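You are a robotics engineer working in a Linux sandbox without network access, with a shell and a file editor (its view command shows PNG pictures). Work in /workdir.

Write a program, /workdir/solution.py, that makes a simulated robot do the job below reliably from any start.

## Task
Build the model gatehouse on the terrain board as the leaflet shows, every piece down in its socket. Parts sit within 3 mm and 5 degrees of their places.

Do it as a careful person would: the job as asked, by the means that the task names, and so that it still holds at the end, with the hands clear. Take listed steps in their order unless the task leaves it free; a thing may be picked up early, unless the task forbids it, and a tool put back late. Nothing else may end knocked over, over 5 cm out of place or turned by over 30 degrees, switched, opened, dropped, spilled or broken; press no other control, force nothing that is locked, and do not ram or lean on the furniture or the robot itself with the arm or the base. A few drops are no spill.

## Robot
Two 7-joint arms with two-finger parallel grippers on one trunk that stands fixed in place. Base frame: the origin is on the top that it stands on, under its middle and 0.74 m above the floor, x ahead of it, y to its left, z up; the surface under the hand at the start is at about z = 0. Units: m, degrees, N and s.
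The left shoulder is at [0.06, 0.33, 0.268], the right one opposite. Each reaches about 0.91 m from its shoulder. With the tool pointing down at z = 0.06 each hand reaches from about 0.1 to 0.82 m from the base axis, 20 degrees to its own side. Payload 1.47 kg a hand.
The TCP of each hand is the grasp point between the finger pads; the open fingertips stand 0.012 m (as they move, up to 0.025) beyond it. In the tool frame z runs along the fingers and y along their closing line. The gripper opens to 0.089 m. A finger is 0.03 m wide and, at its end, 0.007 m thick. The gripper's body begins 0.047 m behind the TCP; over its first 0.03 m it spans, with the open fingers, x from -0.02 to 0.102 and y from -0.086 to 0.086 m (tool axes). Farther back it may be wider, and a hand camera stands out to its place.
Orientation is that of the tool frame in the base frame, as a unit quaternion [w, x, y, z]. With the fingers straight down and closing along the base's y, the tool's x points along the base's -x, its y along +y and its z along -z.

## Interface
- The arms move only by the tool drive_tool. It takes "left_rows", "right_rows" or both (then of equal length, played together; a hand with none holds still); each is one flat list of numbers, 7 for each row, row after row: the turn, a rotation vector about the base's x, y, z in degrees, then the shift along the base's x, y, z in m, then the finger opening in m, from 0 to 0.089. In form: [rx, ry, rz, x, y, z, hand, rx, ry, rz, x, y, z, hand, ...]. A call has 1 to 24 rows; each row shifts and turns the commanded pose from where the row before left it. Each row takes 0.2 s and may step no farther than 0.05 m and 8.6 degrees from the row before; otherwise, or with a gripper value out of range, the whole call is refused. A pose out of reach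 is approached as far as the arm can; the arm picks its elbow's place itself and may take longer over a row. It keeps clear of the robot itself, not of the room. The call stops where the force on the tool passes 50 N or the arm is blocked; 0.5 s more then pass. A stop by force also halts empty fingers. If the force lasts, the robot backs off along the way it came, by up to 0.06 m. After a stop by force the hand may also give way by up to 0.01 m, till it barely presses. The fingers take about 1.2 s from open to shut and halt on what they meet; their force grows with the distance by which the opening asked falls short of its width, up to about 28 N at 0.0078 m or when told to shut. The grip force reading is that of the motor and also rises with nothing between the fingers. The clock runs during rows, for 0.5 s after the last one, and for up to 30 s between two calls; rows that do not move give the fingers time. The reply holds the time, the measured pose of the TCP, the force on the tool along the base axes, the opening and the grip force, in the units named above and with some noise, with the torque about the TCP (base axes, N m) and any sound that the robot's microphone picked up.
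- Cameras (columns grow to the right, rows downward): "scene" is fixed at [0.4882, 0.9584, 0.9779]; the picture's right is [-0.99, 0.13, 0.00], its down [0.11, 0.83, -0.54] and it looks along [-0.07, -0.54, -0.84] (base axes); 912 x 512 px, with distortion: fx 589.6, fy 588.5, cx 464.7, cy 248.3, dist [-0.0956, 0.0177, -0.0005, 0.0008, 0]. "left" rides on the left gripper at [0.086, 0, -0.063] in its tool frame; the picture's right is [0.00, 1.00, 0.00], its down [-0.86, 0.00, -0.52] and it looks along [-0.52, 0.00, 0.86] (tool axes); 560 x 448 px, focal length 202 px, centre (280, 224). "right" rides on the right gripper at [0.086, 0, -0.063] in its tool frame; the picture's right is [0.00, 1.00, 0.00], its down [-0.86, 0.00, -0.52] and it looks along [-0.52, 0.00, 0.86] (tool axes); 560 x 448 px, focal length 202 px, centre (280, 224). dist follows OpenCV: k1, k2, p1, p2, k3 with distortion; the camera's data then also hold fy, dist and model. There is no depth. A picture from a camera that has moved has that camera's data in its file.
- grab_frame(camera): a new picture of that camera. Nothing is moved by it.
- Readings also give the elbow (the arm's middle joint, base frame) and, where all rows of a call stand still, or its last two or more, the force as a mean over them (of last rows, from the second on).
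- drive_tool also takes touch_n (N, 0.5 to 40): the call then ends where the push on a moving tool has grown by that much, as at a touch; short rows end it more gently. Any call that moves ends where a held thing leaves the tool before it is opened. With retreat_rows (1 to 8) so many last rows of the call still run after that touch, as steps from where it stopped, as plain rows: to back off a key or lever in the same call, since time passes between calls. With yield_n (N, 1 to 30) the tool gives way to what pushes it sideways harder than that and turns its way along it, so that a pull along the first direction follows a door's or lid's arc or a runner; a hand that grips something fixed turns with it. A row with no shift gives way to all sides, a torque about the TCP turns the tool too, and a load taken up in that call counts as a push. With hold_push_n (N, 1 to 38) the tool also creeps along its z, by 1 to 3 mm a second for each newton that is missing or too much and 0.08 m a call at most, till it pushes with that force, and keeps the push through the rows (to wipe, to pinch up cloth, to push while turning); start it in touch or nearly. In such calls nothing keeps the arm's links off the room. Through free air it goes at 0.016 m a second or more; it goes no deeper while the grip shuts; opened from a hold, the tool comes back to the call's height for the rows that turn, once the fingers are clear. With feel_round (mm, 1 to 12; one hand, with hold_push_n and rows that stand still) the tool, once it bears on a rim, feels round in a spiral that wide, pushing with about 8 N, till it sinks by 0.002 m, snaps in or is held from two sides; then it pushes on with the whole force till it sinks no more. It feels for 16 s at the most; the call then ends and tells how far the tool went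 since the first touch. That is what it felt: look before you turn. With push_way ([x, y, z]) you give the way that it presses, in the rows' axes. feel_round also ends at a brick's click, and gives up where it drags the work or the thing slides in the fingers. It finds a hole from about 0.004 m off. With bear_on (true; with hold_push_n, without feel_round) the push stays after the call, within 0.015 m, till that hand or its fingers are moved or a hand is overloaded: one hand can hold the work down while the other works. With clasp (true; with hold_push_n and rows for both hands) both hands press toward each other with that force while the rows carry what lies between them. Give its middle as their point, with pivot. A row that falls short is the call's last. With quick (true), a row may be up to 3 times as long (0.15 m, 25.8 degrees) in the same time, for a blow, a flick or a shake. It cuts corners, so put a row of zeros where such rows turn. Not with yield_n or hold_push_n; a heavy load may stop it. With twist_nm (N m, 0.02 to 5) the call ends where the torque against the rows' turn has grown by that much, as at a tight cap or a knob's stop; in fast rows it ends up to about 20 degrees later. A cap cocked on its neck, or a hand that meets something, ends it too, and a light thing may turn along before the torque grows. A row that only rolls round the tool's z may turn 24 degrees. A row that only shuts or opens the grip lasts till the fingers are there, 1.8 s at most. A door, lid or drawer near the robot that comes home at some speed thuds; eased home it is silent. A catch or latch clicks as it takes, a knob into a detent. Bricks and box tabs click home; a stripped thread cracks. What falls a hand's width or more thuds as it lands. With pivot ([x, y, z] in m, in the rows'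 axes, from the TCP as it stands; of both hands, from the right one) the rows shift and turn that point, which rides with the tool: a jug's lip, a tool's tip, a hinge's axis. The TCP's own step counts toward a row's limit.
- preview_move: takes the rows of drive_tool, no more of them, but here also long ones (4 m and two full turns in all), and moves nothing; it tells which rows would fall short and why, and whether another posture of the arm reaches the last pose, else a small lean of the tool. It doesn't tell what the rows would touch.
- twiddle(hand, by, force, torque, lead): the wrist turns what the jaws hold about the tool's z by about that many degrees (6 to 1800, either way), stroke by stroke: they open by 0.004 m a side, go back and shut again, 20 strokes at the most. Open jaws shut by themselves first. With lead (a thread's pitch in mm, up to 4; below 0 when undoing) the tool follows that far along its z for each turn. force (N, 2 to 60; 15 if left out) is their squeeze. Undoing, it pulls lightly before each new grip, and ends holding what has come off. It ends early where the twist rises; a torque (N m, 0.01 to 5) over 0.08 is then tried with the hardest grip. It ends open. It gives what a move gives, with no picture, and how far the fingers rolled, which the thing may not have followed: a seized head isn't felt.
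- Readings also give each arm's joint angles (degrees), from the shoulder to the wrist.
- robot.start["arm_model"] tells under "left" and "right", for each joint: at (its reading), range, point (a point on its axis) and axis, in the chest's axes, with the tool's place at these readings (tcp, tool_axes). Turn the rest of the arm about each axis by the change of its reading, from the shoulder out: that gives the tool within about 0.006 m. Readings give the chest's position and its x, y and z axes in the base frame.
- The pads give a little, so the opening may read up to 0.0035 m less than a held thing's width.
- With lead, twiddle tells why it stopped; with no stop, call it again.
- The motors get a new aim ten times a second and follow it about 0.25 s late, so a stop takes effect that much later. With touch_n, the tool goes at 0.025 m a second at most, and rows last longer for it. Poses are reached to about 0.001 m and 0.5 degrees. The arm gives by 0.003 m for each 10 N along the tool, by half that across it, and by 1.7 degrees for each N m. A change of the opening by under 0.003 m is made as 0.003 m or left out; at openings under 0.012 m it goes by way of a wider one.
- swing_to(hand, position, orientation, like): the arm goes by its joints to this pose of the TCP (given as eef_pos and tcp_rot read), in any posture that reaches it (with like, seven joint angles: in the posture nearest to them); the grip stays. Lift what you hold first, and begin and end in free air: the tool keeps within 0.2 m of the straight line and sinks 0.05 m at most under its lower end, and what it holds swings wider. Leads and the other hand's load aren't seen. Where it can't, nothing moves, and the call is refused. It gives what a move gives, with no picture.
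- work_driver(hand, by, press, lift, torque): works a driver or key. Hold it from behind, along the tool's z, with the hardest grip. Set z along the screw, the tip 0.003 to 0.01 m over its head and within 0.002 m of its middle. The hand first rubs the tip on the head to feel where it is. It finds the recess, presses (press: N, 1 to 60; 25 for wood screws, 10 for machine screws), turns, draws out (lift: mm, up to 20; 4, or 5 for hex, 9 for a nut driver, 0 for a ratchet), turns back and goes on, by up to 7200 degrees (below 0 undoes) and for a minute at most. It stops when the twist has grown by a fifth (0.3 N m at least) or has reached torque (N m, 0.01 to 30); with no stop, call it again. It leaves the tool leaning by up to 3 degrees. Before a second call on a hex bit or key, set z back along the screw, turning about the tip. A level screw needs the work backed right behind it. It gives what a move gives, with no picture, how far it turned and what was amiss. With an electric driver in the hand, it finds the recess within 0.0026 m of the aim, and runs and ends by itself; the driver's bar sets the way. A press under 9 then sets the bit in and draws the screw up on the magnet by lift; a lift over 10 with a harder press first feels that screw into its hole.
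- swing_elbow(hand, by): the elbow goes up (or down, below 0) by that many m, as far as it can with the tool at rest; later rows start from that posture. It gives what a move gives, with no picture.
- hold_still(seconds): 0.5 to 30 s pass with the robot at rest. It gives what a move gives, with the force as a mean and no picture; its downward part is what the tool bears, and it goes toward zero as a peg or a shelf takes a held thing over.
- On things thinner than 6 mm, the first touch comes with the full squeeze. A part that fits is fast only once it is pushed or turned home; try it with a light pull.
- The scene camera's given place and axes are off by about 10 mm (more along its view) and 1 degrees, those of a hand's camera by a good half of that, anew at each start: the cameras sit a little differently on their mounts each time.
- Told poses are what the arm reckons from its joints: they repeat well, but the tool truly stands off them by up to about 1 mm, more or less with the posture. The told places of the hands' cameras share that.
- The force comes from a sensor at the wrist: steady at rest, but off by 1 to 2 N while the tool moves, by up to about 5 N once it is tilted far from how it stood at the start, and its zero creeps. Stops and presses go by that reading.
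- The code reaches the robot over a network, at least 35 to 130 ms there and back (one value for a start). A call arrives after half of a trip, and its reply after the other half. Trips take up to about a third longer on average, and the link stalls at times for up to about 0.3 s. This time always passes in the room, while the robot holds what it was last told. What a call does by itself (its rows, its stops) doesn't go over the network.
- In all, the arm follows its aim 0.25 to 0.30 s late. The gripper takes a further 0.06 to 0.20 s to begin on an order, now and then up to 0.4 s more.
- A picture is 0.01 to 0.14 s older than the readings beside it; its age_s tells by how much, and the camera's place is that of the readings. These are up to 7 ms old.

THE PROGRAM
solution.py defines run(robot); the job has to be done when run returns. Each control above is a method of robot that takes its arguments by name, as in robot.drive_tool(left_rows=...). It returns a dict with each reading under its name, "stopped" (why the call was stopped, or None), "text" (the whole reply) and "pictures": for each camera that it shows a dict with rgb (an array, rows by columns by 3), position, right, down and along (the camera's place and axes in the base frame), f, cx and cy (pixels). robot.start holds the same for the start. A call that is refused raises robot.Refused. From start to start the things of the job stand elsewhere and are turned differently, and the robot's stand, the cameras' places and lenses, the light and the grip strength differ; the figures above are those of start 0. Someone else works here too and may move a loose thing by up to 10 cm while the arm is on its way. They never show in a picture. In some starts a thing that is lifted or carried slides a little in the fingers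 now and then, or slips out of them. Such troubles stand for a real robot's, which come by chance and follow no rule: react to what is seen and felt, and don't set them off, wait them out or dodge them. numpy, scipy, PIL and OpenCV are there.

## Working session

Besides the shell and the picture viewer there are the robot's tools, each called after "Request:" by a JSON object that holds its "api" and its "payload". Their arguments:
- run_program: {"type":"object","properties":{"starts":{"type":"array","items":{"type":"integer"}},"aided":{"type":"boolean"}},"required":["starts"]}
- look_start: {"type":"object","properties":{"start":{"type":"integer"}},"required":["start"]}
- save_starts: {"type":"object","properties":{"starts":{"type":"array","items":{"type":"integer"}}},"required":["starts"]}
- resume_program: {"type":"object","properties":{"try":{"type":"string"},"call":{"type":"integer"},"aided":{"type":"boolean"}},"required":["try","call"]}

Start 0 reads:
time_s: 0.0
left_eef_pos: [0.4226, 0.4815, 0.2824]
left_tcp_rot: [0.0, 0.0, 1.0, 0.0]
left_contact_force: [0.0, 0.0, 0.0]
left_moment: [0.0, 0.0, 0.0]
left_grip_width: 0.0888
left_grip_force: 0.0
left_joint angles: [-33.1, -16.6, 9.2, 124.8, 2.7, 71.6, 154.9]
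left_elbow: [0.0358, 0.3041, 0.5639]
right_eef_pos: [0.3266, -0.3292, 0.2825]
right_tcp_rot: [0.0, -0.003, 1.0, 0.0]
right_contact_force: [0.0, 0.0, 0.0]
right_moment: [0.0, 0.0, 0.0]
right_grip_width: 0.0888
right_grip_force: 0.0
right_joint angles: [58.2, -59.0, -37.2, 141.4, -31.2, 91.4, -144.3]
right_elbow: [-0.0341, -0.542, 0.4551]
chest position: [-0.0, 0.0002, 0.268]
chest axes: [[1.0, 0.0, 0.0], [0.0, 1.0, 0.0], [0.0, 0.0, 1.0]]
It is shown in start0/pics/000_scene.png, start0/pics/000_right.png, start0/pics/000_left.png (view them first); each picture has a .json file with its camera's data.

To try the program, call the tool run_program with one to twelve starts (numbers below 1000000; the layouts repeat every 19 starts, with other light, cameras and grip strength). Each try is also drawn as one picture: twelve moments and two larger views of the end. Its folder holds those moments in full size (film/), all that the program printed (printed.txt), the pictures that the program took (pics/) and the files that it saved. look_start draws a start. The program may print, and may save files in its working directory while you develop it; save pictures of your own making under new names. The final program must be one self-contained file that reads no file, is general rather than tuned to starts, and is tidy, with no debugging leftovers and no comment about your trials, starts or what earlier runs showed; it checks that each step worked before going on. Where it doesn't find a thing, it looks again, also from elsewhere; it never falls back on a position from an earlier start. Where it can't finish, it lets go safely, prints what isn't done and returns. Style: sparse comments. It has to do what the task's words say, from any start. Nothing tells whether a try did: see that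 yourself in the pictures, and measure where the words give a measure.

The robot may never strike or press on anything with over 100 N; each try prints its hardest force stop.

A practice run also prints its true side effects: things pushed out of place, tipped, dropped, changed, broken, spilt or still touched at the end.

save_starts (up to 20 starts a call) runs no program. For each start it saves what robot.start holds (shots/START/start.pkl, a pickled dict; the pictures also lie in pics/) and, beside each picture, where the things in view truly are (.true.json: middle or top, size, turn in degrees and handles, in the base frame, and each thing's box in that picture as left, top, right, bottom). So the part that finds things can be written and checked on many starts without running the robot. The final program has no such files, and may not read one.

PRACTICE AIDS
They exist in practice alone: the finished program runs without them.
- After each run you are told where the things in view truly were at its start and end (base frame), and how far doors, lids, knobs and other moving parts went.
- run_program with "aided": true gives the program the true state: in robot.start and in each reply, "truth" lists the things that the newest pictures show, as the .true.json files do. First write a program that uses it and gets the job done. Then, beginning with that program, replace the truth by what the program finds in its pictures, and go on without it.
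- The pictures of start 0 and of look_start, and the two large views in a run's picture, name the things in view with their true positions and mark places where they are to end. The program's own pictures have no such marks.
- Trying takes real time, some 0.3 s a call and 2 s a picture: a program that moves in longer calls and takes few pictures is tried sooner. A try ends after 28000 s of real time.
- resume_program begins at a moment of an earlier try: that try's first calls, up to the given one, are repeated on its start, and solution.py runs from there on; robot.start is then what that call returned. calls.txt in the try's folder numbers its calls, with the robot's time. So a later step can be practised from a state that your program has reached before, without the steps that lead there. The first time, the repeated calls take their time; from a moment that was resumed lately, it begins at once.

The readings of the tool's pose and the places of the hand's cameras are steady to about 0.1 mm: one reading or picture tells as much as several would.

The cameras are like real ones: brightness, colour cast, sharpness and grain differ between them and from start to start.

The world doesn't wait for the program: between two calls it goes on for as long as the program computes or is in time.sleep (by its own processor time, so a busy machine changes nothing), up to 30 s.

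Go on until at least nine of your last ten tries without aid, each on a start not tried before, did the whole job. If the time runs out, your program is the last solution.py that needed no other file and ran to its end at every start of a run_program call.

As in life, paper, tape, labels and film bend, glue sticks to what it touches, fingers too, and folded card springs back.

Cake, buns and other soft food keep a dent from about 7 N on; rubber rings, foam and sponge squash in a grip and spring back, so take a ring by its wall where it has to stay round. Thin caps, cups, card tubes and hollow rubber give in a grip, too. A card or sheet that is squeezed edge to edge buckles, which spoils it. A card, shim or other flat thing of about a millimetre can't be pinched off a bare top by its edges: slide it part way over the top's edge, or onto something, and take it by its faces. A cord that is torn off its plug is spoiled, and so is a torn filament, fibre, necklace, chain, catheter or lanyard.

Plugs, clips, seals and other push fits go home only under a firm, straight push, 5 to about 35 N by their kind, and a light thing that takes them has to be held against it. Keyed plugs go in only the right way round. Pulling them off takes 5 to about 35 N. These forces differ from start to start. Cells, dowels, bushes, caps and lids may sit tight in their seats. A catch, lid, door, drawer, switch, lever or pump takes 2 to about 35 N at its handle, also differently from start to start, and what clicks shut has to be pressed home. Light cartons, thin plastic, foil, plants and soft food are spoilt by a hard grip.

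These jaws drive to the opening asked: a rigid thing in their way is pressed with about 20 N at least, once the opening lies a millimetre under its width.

```bash
cd /workdir; ls -laR . | head -60; cat start0/pics/*.json; nproc; python3 -V
```

```text
.:
total 16
drwxr-xr-x  4 agent agent 4096 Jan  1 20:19 .
drwxr-xr-x 22 root  root  4096 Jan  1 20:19 ..
drwxr-xr-x  2 agent agent 4096 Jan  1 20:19 pics
drwxr-xr-x  3 agent agent 4096 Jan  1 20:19 start0

./pics:
total 8
drwxr-xr-x 2 agent agent 4096 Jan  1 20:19 .
drwxr-xr-x 4 agent agent 4096 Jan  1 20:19 ..

./start0:
total 12
drwxr-xr-x 3 agent agent 4096 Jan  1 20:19 .
drwxr-xr-x 4 agent agent 4096 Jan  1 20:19 ..
drwxr-xr-x 2 agent agent 4096 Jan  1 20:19 pics

./start0/pics:
total 1364
drwxr-xr-x 2 agent agent   4096 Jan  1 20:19 .
drwxr-xr-x 3 agent agent   4096 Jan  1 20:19 ..
-rw-r--r-- 1 agent agent    196 Jan  1  1970 000_left.json
-rw-r--r-- 1 agent agent 361775 Jan  1  1970 000_left.png
-rw-r--r-- 1 agent agent    196 Jan  1  1970 000_right.json
-rw-r--r-- 1 agent agent 304346 Jan  1  1970 000_right.png
-rw-r--r-- 1 agent agent    277 Jan  1  1970 000_scene.json
-rw-r--r-- 1 agent agent 702289 Jan  1  1970 000_scene.png
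{"position": [0.3367, 0.4816, 0.3452], "right": [-0.0013, 1.0, 0.0024], "down": [0.8563, -0.0001, 0.5164], "along": [0.5163, 0.0027, -0.8563], "f": 202.4, "cx": 280.0, "cy": 224.0, "age_s": 0.024}{"position": [0.2391, -0.3297, 0.3459], "right": [-0.0065, 1.0, 0.0021], "down": [0.8562, 0.0045, 0.5167], "along": [0.5167, 0.0051, -0.8562], "f": 202.4, "cx": 280.0, "cy": 224.0, "age_s": 0.043}{"position": [0.4882, 0.9584, 0.9779], "right": [-0.9914, 0.1307, 0.0], "down": [0.1099, 0.8339, -0.5409], "along": [-0.0707, -0.5363, -0.8411], "f": 589.6, "cx": 464.7, "cy": 248.3, "fy": 588.5, "dist": [-0.0956, 0.0177, -0.0005, 0.0008, 0], "model": "radial", "age_s": 0.039}2
Python 3.13.15
```

View /workdir/start0/pics/000_scene.png

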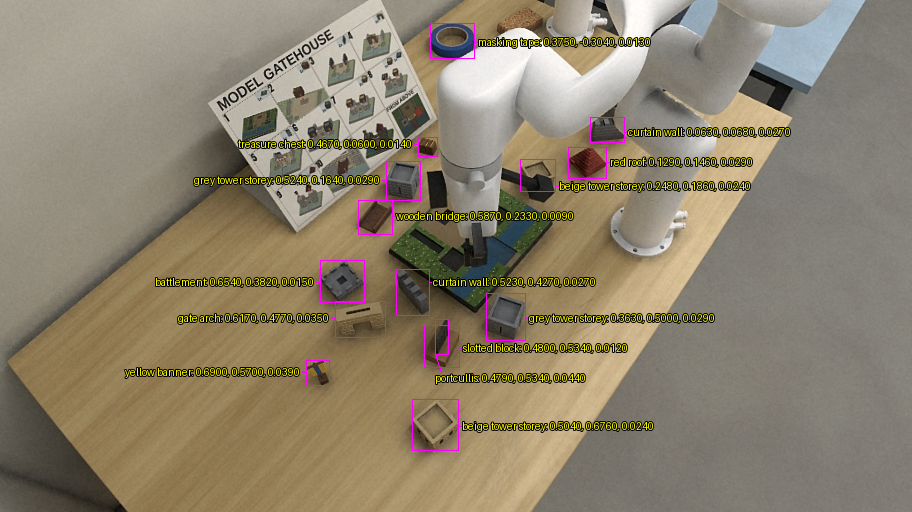

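View /workdir/start0/pics/000_right.png

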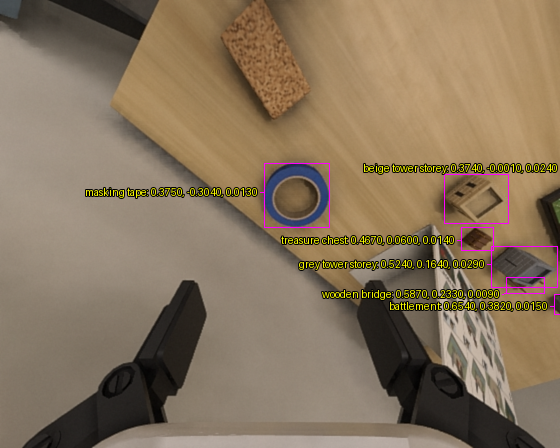

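View /workdir/start0/pics/000_left.png

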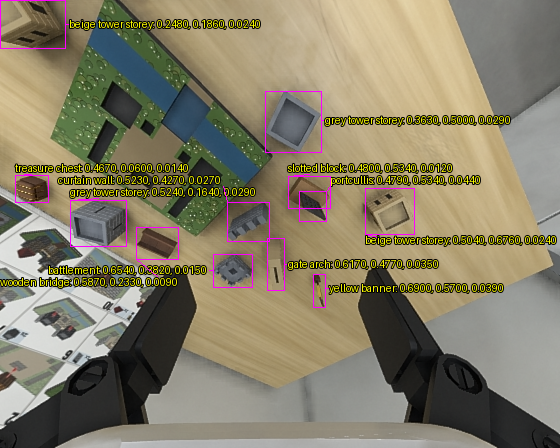

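Request:
{"api": "save_starts", "payload": {"starts": [0,1,2,3,4,5,6,7,8,9,10,11,12,13,14,15,16,17,18]}}

```text
shots/0: start.pkl, pics/000_scene.true.json, pics/000_right.true.json, pics/000_left.true.json
shots/1: start.pkl, pics/000_scene.true.json, pics/000_right.true.json, pics/000_left.true.json
shots/2: start.pkl, pics/000_scene.true.json, pics/000_right.true.json, pics/000_left.true.json
shots/3: start.pkl, pics/000_scene.true.json, pics/000_right.true.json, pics/000_left.true.json
shots/4: start.pkl, pics/000_scene.true.json, pics/000_right.true.json, pics/000_left.true.json
shots/5: start.pkl, pics/000_scene.true.json, pics/000_right.true.json, pics/000_left.true.json
shots/6: start.pkl, pics/000_scene.true.json, pics/000_right.true.json, pics/000_left.true.json
shots/7: start.pkl, pics/000_scene.true.json, pics/000_right.true.json, pics/000_left.true.json
shots/8: start.pkl, pics/000_scene.true.json, pics/000_right.true.json, pics/000_left.true.json
shots/9: start.pkl, pics/000_scene.true.json, pics/000_right.true.json, pics/000_left.true.json
shots/10: start.pkl, pics/000_scene.true.json, pics/000_right.true.json, pics/000_left.true.json
shots/11: start.pkl, pics/000_scene.true.json, pics/000_right.true.json, pics/000_left.true.json
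shots/12: start.pkl, pics/000_scene.true.json, pics/000_right.true.json, pics/000_left.true.json
shots/13: start.pkl, pics/000_scene.true.json, pics/000_right.true.json, pics/000_left.true.json
shots/14: start.pkl, pics/000_scene.true.json, pics/000_right.true.json, pics/000_left.true.json
shots/15: start.pkl, pics/000_scene.true.json, pics/000_right.true.json, pics/000_left.true.json
shots/16: start.pkl, pics/000_scene.true.json, pics/000_right.true.json, pics/000_left.true.json
shots/17: start.pkl, pics/000_scene.true.json, pics/000_right.true.json, pics/000_left.true.json
shots/18: start.pkl, pics/000_scene.true.json, pics/000_right.true.json, pics/000_left.true.json
```

```bash
cd /workdir; ls -R shots/0; cat shots/0/pics/000_scene.true.json; echo; python3 -c "
import pickle
d=pickle.load(open('shots/0/start.pkl','rb'))
for k,v in d.items():
    if k=='pictures':
        for c,p in v.items(): print(c,{a:(b if a!='rgb' else b.shape) for a,b in p.items()})
    else: print(k,repr(v))
"; pip list 2>/dev/null; free -g; which gcc g++ cc
```

```text
shots/0:
pics
start.pkl

shots/0/pics:
000_left.json
000_left.png
000_left.true.json
000_right.json
000_right.png
000_right.true.json
000_scene.json
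000_scene.png
000_scene.true.json
{"time_s": 0.0, "things": [{"name": "grey tower storey", "centre": [0.363, 0.5, 0.029], "size": [0.052, 0.052, 0.057], "yaw": 62.0, "tilt": 0, "foot_top_z": [0.0, 0.057], "box": [486, 293, 525, 340]}, {"name": "grey tower storey", "centre": [0.524, 0.164, 0.029], "size": [0.052, 0.052, 0.057], "yaw": 70.0, "tilt": 0, "foot_top_z": [0.0, 0.057], "box": [386, 161, 420, 200]}, {"name": "beige tower storey", "centre": [0.504, 0.676, 0.024], "size": [0.052, 0.052, 0.047], "yaw": -56.0, "tilt": 0, "foot_top_z": [0.0, 0.047], "box": [412, 399, 458, 450]}, {"name": "beige tower storey", "centre": [0.248, 0.186, 0.024], "size": [0.052, 0.052, 0.047], "yaw": 107.0, "tilt": 0, "foot_top_z": [0.0, 0.047], "box": [520, 159, 555, 191]}, {"name": "beige tower storey", "centre": [0.374, -0.001, 0.024], "size": [0.052, 0.052, 0.047], "yaw": 143.0, "tilt": 0, "foot_top_z": [0.0, 0.047]}, {"name": "battlement", "centre": [0.654, 0.382, 0.015], "size": [0.057, 0.057, 0.029], "yaw": 35.0, "tilt": 0, "foot_top_z": [0.0, 0.029], "box": [320, 260, 364, 302]}, {"name": "yellow banner", "centre": [0.69, 0.57, 0.039], "size": [0.03, 0.014, 0.078], "yaw": 20.0, "tilt": 0, "foot_top_z": [0.0, 0.078], "box": [306, 360, 329, 385]}, {"name": "red roof", "centre": [0.129, 0.146, 0.029], "size": [0.057, 0.057, 0.058], "yaw": 118.0, "tilt": 0, "foot_top_z": [0.0, 0.058], "box": [568, 147, 606, 178]}, {"name": "gate arch", "centre": [0.617, 0.477, 0.035], "size": [0.078, 0.022, 0.069], "yaw": 6.0, "tilt": 0, "foot_top_z": [0.0, 0.069], "box": [335, 301, 385, 337]}, {"name": "portcullis", "centre": [0.479, 0.534, 0.044], "size": [0.04, 0.004, 0.08], "yaw": -122.0, "tilt": 1, "foot_top_z": [0.004, 0.084], "box": [435, 319, 448, 354]}, {"name": "curtain wall", "centre": [0.523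, 0.427, 0.027], "size": [0.016, 0.074, 0.054], "yaw": 32.0, "tilt": 0, "foot_top_z": [0.0, 0.054], "box": [396, 269, 429, 315]}, {"name": "curtain wall", "centre": [0.063, 0.068, 0.027], "size": [0.016, 0.074, 0.054], "yaw": 91.0, "tilt": 0, "foot_top_z": [0.0, 0.054], "box": [590, 117, 624, 142]}, {"name": "wooden bridge", "centre": [0.587, 0.233, 0.009], "size": [0.04, 0.064, 0.017], "yaw": -36.0, "tilt": 0, "foot_top_z": [0.0, 0.017], "box": [358, 200, 392, 234]}, {"name": "treasure chest", "centre": [0.467, 0.06, 0.014], "size": [0.034, 0.022, 0.028], "yaw": 154.0, "tilt": 0, "foot_top_z": [0.0, 0.028], "box": [418, 137, 437, 156]}, {"name": "masking tape", "centre": [0.375, -0.304, 0.013], "size": [0.112, 0.112, 0.025], "yaw": -120.0, "tilt": 0, "foot_top_z": [0.0, 0.025], "box": [430, 23, 474, 58]}, {"name": "slotted block", "centre": [0.48, 0.534, 0.012], "size": [0.06, 0.04, 0.024], "yaw": -122.0, "tilt": 0, "foot_top_z": [0.0, 0.024], "box": [424, 325, 459, 367]}]}
stopped None
text 'time_s: 0.0\nleft_eef_pos: [0.4226, 0.4815, 0.2824]\nleft_tcp_rot: [0.0, 0.0, 1.0, 0.0]\nleft_contact_force: [0.0, 0.0, 0.0]\nleft_moment: [0.0, 0.0, 0.0]\nleft_grip_width: 0.0888\nleft_grip_force: 0.0\nleft_joint angles: [-33.1, -16.6, 9.2, 124.8, 2.7, 71.6, 154.9]\nleft_elbow: [0.0358, 0.3041, 0.5639]\nright_eef_pos: [0.3266, -0.3292, 0.2825]\nright_tcp_rot: [0.0, -0.003, 1.0, 0.0]\nright_contact_force: [0.0, 0.0, 0.0]\nright_moment: [0.0, 0.0, 0.0]\nright_grip_width: 0.0888\nright_grip_force: 0.0\nright_joint angles: [58.2, -59.0, -37.2, 141.4, -31.2, 91.4, -144.3]\nright_elbow: [-0.0341, -0.542, 0.4551]\nchest position: [-0.0, 0.0002, 0.268]\nchest axes: [[1.0, 0.0, 0.0], [0.0, 1.0, 0.0], [0.0, 0.0, 1.0]]'
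time_s 0.0
left_eef_pos [0.4226, 0.4815, 0.2824]
left_tcp_rot [0.0, 0.0, 1.0, 0.0]
left_contact_force [0.0, 0.0, 0.0]
left_moment [0.0, 0.0, 0.0]
left_grip_width 0.0888
left_grip_force 0.0
left_joint angles [-33.1, -16.6, 9.2, 124.8, 2.7, 71.6, 154.9]
left_elbow [0.0358, 0.3041, 0.5639]
right_eef_pos [0.3266, -0.3292, 0.2825]
right_tcp_rot [0.0, -0.003, 1.0, 0.0]
right_contact_force [0.0, 0.0, 0.0]
right_moment [0.0, 0.0, 0.0]
right_grip_width 0.0888
right_grip_force 0.0
right_joint angles [58.2, -59.0, -37.2, 141.4, -31.2, 91.4, -144.3]
right_elbow [-0.0341, -0.542, 0.4551]
chest position [-0.0, 0.0002, 0.268]
chest axes [[1.0, 0.0, 0.0], [0.0, 1.0, 0.0], [0.0, 0.0, 1.0]]
scene {'position': array([0.4882, 0.9584, 0.9779]), 'right': array([-0.9914,  0.1307,  0.    ]), 'down': array([ 0.1099,  0.8339, -0.5409]), 'along': array([-0.0707, -0.5363, -0.8411]), 'f': 589.6, 'cx': 464.7, 'cy': 248.3, 'fy': 588.5, 'dist': array([-0.0956,  0.0177, -0.0005,  0.0008,  0.    ]), 'model': 'radial', 'age_s': 0.039, 'rgb': (512, 912, 3)}
right {'position': array([ 0.2391, -0.3297,  0.3459]), 'right': array([-0.0065,  1.    ,  0.0021]), 'down': array([0.8562, 0.0045, 0.5167]), 'along': array([ 0.5167,  0.0051, -0.8562]), 'f': 202.4, 'cx': 280.0, 'cy': 224.0, 'age_s': 0.043, 'rgb': (448, 560, 3)}
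left {'position': array([0.3367, 0.4816, 0.3452]), 'right': array([-0.0013,  1.    ,  0.0024]), 'down': array([ 8.563e-01, -1.000e-04,  5.164e-01]), 'along': array([ 0.5163,  0.0027, -0.8563]), 'f': 202.4, 'cx': 280.0, 'cy': 224.0, 'age_s': 0.024, 'rgb': (448, 560, 3)}
arm_model {'left': {'at': [-33.08, -16.65, 9.2, 124.85, 2.74, 71.58, 154.87], 'range': [[-175.0, 175.0], [-116.0, 118.0], [-175.0, 175.0], [-3.0, 181.0], [-175.0, 175.0], [-95.0, 178.0], [-175.0, 175.0]], 'point': [[0.06, 0.33, 0.0], [0.06, 0.33, 0.0], [-0.0103, 0.2842, 0.2808], [0.0358, 0.3043, 0.2956], [0.3538, 0.4493, 0.2611], [0.3538, 0.4493, 0.2611], [0.4226, 0.4816, 0.1641]], 'axis': [[0.0, 0.0, -1.0], [-0.5458, 0.8379, 0.0], [0.2401, 0.1564, -0.9581], [-0.4105, 0.9107, 0.0458], [-0.8591, -0.4031, 0.3153], [-0.4246, 0.9054, 0.0004], [-0.0004, -0.0006, 1.0]], 'slides': [False, False, False, False, False, False, False], 'tcp': [0.4227, 0.4817, 0.0143], 'tool_axes': [[-1.0, 0.0, -0.0004], [0.0, 1.0, 0.0006], [0.0004, 0.0006, -1.0]]}, 'right': {'at': [58.2, -59.03, -37.2, 141.36, -31.23, 91.36, -144.28], 'range': [[-175.0, 175.0], [-116.0, 118.0], [-175.0, 175.0], [-3.0, 181.0], [-175.0, 175.0], [-95.0, 178.0], [-175.0, 175.0]], 'point': [[0.06, -0.33, 0.0], [0.06, -0.33, 0.0], [-0.0724, -0.5435, 0.1508], [-0.0341, -0.5419, 0.1867], [0.2652, -0.3741, 0.2613], [0.2652, -0.3741, 0.2613], [0.3268, -0.3294, 0.1644]], 'axis': [[0.0, 0.0, 1.0], [-0.8499, 0.527, 0.0], [-0.4518, -0.7287, 0.5147], [-0.513, 0.6842, 0.5184], [0.8087, 0.5877, 0.0245], [-0.5879, 0.8089, 0.0], [0.0006, 0.0004, -1.0]], 'slides': [False, False, False, False, False, False, False], 'tcp': [0.3268, -0.3293, 0.0146], 'tool_axes': [[-1.0, -0.005, -0.0006], [-0.005, 1.0, 0.0004], [0.0006, 0.0004, -1.0]]}}
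               total        used        free      shared  buff/cache   available
Mem:               3           0           3           0           0           3
Swap:              0           0           0which: no gcc in (/usr/local/sbin:/usr/local/bin:/usr/sbin:/usr/bin:/sbin:/bin)
which: no g++ in (/usr/local/sbin:/usr/local/bin:/usr/sbin:/usr/bin:/sbin:/bin)
which: no cc in (/usr/local/sbin:/usr/local/bin:/usr/sbin:/usr/bin:/sbin:/bin)
```

View /workdir/shots/0/pics/000_scene.png

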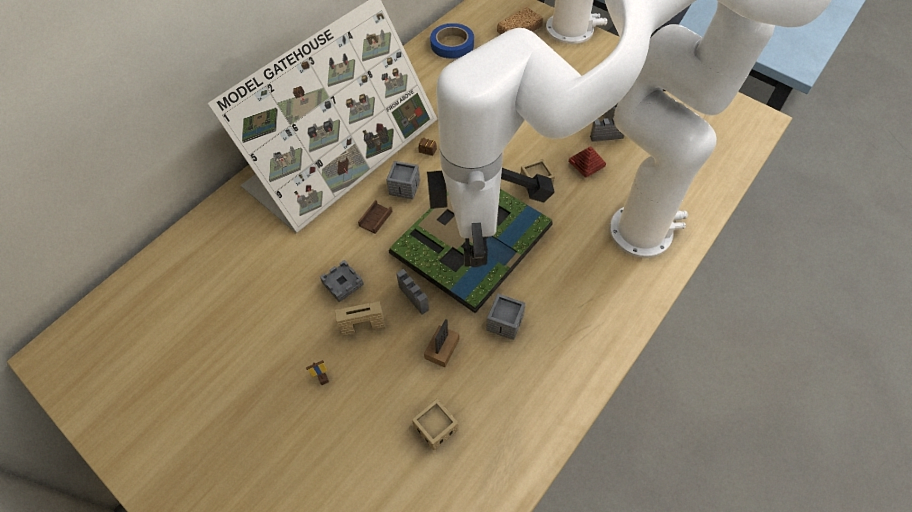

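```bash
cd /workdir; mkdir -p v; python3 -c "
import cv2,numpy as np
for k in range(0,19,4):
    ims=[cv2.imread(f'shots/{i}/pics/000_scene.png') for i in range(k,min(k+4,19))]
    while len(ims)<4: ims.append(ims[0]*0)
    for i,m in enumerate(ims): cv2.putText(m,str(k+i),(10,30),0,1,(0,0,255),2)
    cv2.imwrite(f'v/sc{k}.png',np.vstack([np.hstack(ims[:2]),np.hstack(ims[2:])]))
"
python3 -c "
import json,glob
for i in range(19):
    d=json.load(open(f'shots/{i}/pics/000_scene.true.json'))
    print(i,[ (t['name'],t['size']) for t in d['things']] if i<3 else sorted(t['name'] for t in d['things']))
"; python3 -c "
import numpy,scipy,cv2,PIL;print(numpy.__version__,scipy.__version__,cv2.__version__,PIL.__version__)"; python3 -c "import torch"; python3 -c "import mujoco"; python3 -c "import sklearn"; python3 -c "import matplotlib"; python3 -c "import numba"
```

```text
0 [('grey tower storey', [0.052, 0.052, 0.057]), ('grey tower storey', [0.052, 0.052, 0.057]), ('beige tower storey', [0.052, 0.052, 0.047]), ('beige tower storey', [0.052, 0.052, 0.047]), ('beige tower storey', [0.052, 0.052, 0.047]), ('battlement', [0.057, 0.057, 0.029]), ('yellow banner', [0.03, 0.014, 0.078]), ('red roof', [0.057, 0.057, 0.058]), ('gate arch', [0.078, 0.022, 0.069]), ('portcullis', [0.04, 0.004, 0.08]), ('curtain wall', [0.016, 0.074, 0.054]), ('curtain wall', [0.016, 0.074, 0.054]), ('wooden bridge', [0.04, 0.064, 0.017]), ('treasure chest', [0.034, 0.022, 0.028]), ('masking tape', [0.112, 0.112, 0.025]), ('slotted block', [0.06, 0.04, 0.024])]
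1 [('grey tower storey', [0.052, 0.052, 0.057]), ('grey tower storey', [0.052, 0.052, 0.057]), ('beige tower storey', [0.052, 0.052, 0.047]), ('beige tower storey', [0.052, 0.052, 0.047]), ('beige tower storey', [0.052, 0.052, 0.047]), ('battlement', [0.057, 0.057, 0.029]), ('yellow banner', [0.03, 0.014, 0.078]), ('red roof', [0.057, 0.057, 0.058]), ('gate arch', [0.078, 0.022, 0.069]), ('portcullis', [0.04, 0.004, 0.08]), ('curtain wall', [0.016, 0.074, 0.054]), ('curtain wall', [0.016, 0.074, 0.054]), ('wooden bridge', [0.04, 0.064, 0.017]), ('treasure chest', [0.034, 0.022, 0.028]), ('gatehouse leaflet', [0.42, 0.193, 0.265]), ('slotted block', [0.06, 0.04, 0.024])]
2 [('grey tower storey', [0.052, 0.052, 0.057]), ('grey tower storey', [0.052, 0.052, 0.057]), ('beige tower storey', [0.052, 0.052, 0.047]), ('beige tower storey', [0.052, 0.052, 0.047]), ('beige tower storey', [0.052, 0.052, 0.047]), ('battlement', [0.057, 0.057, 0.029]), ('yellow banner', [0.03, 0.014, 0.078]), ('red roof', [0.057, 0.057, 0.058]), ('gate arch', [0.078, 0.022, 0.069]), ('portcullis', [0.04, 0.004, 0.08]), ('curtain wall', [0.016, 0.074, 0.054]), ('wooden bridge', [0.04, 0.064, 0.017]), ('treasure chest', [0.034, 0.022, 0.028]), ('gatehouse leaflet', [0.42, 0.193, 0.265]), ('masking tape', [0.112, 0.112, 0.025]), ('terrain board', [0.254, 0.214, 0.022])]
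3 ['battlement', 'beige tower storey', 'beige tower storey', 'curtain wall', 'curtain wall', 'gate arch', 'gatehouse leaflet', 'grey tower storey', 'grey tower storey', 'portcullis', 'red roof', 'slotted block', 'terrain board', 'treasure chest', 'wooden bridge', 'yellow banner']
4 ['battlement', 'beige tower storey', 'beige tower storey', 'beige tower storey', 'curtain wall', 'curtain wall', 'gate arch', 'gatehouse leaflet', 'grey tower storey', 'grey tower storey', 'portcullis', 'red roof', 'slotted block', 'treasure chest', 'wooden bridge', 'yellow banner']
5 ['battlement', 'beige tower storey', 'beige tower storey', 'beige tower storey', 'curtain wall', 'curtain wall', 'gate arch', 'grey tower storey', 'grey tower storey', 'masking tape', 'portcullis', 'red roof', 'slotted block', 'treasure chest', 'wooden bridge', 'yellow banner']
6 ['battlement', 'beige tower storey', 'beige tower storey', 'beige tower storey', 'curtain wall', 'curtain wall', 'gate arch', 'gatehouse leaflet', 'grey tower storey', 'grey tower storey', 'portcullis', 'red roof', 'terrain board', 'treasure chest', 'wooden bridge', 'yellow banner']
7 ['battlement', 'beige tower storey', 'beige tower storey', 'beige tower storey', 'curtain wall', 'curtain wall', 'gate arch', 'gatehouse leaflet', 'grey tower storey', 'grey tower storey', 'portcullis', 'red roof', 'terrain board', 'treasure chest', 'wooden bridge', 'yellow banner']
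8 ['battlement', 'beige tower storey', 'beige tower storey', 'beige tower storey', 'curtain wall', 'curtain wall', 'gate arch', 'gatehouse leaflet', 'grey tower storey', 'grey tower storey', 'portcullis', 'red roof', 'terrain board', 'treasure chest', 'wooden bridge', 'yellow banner']
9 ['battlement', 'beige tower storey', 'beige tower storey', 'beige tower storey', 'curtain wall', 'curtain wall', 'gate arch', 'grey tower storey', 'grey tower storey', 'portcullis', 'red roof', 'slotted block', 'terrain board', 'treasure chest', 'wooden bridge', 'yellow banner']
10 ['battlement', 'beige tower storey', 'beige tower storey', 'curtain wall', 'curtain wall', 'gate arch', 'gatehouse leaflet', 'grey tower storey', 'grey tower storey', 'portcullis', 'red roof', 'slotted block', 'terrain board', 'wooden bridge', 'yellow banner']
11 ['battlement', 'beige tower storey', 'beige tower storey', 'beige tower storey', 'curtain wall', 'curtain wall', 'gate arch', 'gatehouse leaflet', 'grey tower storey', 'grey tower storey', 'portcullis', 'red roof', 'terrain board', 'treasure chest', 'wooden bridge', 'yellow banner']
12 ['battlement', 'beige tower storey', 'beige tower storey', 'beige tower storey', 'curtain wall', 'curtain wall', 'gate arch', 'gatehouse leaflet', 'grey tower storey', 'grey tower storey', 'portcullis', 'red roof', 'terrain board', 'treasure chest', 'wooden bridge', 'yellow banner']
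13 ['battlement', 'beige tower storey', 'beige tower storey', 'beige tower storey', 'curtain wall', 'curtain wall', 'gate arch', 'gatehouse leaflet', 'grey tower storey', 'grey tower storey', 'portcullis', 'red roof', 'terrain board', 'treasure chest', 'wooden bridge', 'yellow banner']
14 ['battlement', 'beige tower storey', 'beige tower storey', 'beige tower storey', 'curtain wall', 'curtain wall', 'gate arch', 'gatehouse leaflet', 'grey tower storey', 'grey tower storey', 'portcullis', 'red roof', 'terrain board', 'treasure chest', 'wooden bridge', 'yellow banner']
15 ['battlement', 'beige tower storey', 'beige tower storey', 'beige tower storey', 'curtain wall', 'curtain wall', 'gate arch', 'gatehouse leaflet', 'grey tower storey', 'grey tower storey', 'portcullis', 'red roof', 'slotted block', 'terrain board', 'wooden bridge', 'yellow banner']
16 ['battlement', 'beige tower storey', 'beige tower storey', 'beige tower storey', 'curtain wall', 'curtain wall', 'gate arch', 'grey tower storey', 'grey tower storey', 'portcullis', 'red roof', 'slotted block', 'terrain board', 'treasure chest', 'wooden bridge', 'yellow banner']
17 ['beige tower storey', 'beige tower storey', 'beige tower storey', 'curtain wall', 'curtain wall', 'gate arch', 'gatehouse leaflet', 'grey tower storey', 'grey tower storey', 'portcullis', 'red roof', 'slotted block', 'terrain board', 'wooden bridge', 'yellow banner']
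18 ['battlement', 'beige tower storey', 'beige tower storey', 'beige tower storey', 'curtain wall', 'curtain wall', 'gate arch', 'gatehouse leaflet', 'grey tower storey', 'grey tower storey', 'portcullis', 'red roof', 'terrain board', 'treasure chest', 'wooden bridge', 'yellow banner']
2.3.5 1.16.1 4.12.0 12.3.0Traceback (most recent call last):
  File "<string>", line 1, in <module>
    import torch
ModuleNotFoundError: No module named 'torch'
Traceback (most recent call last):
  File "<string>", line 1, in <module>
    import sklearn
ModuleNotFoundError: No module named 'sklearn'
Traceback (most recent call last):
  File "<string>", line 1, in <module>
    import matplotlib
ModuleNotFoundError: No module named 'matplotlib'
Traceback (most recent call last):
  File "<string>", line 1, in <module>
    import numba
ModuleNotFoundError: No module named 'numba'
```

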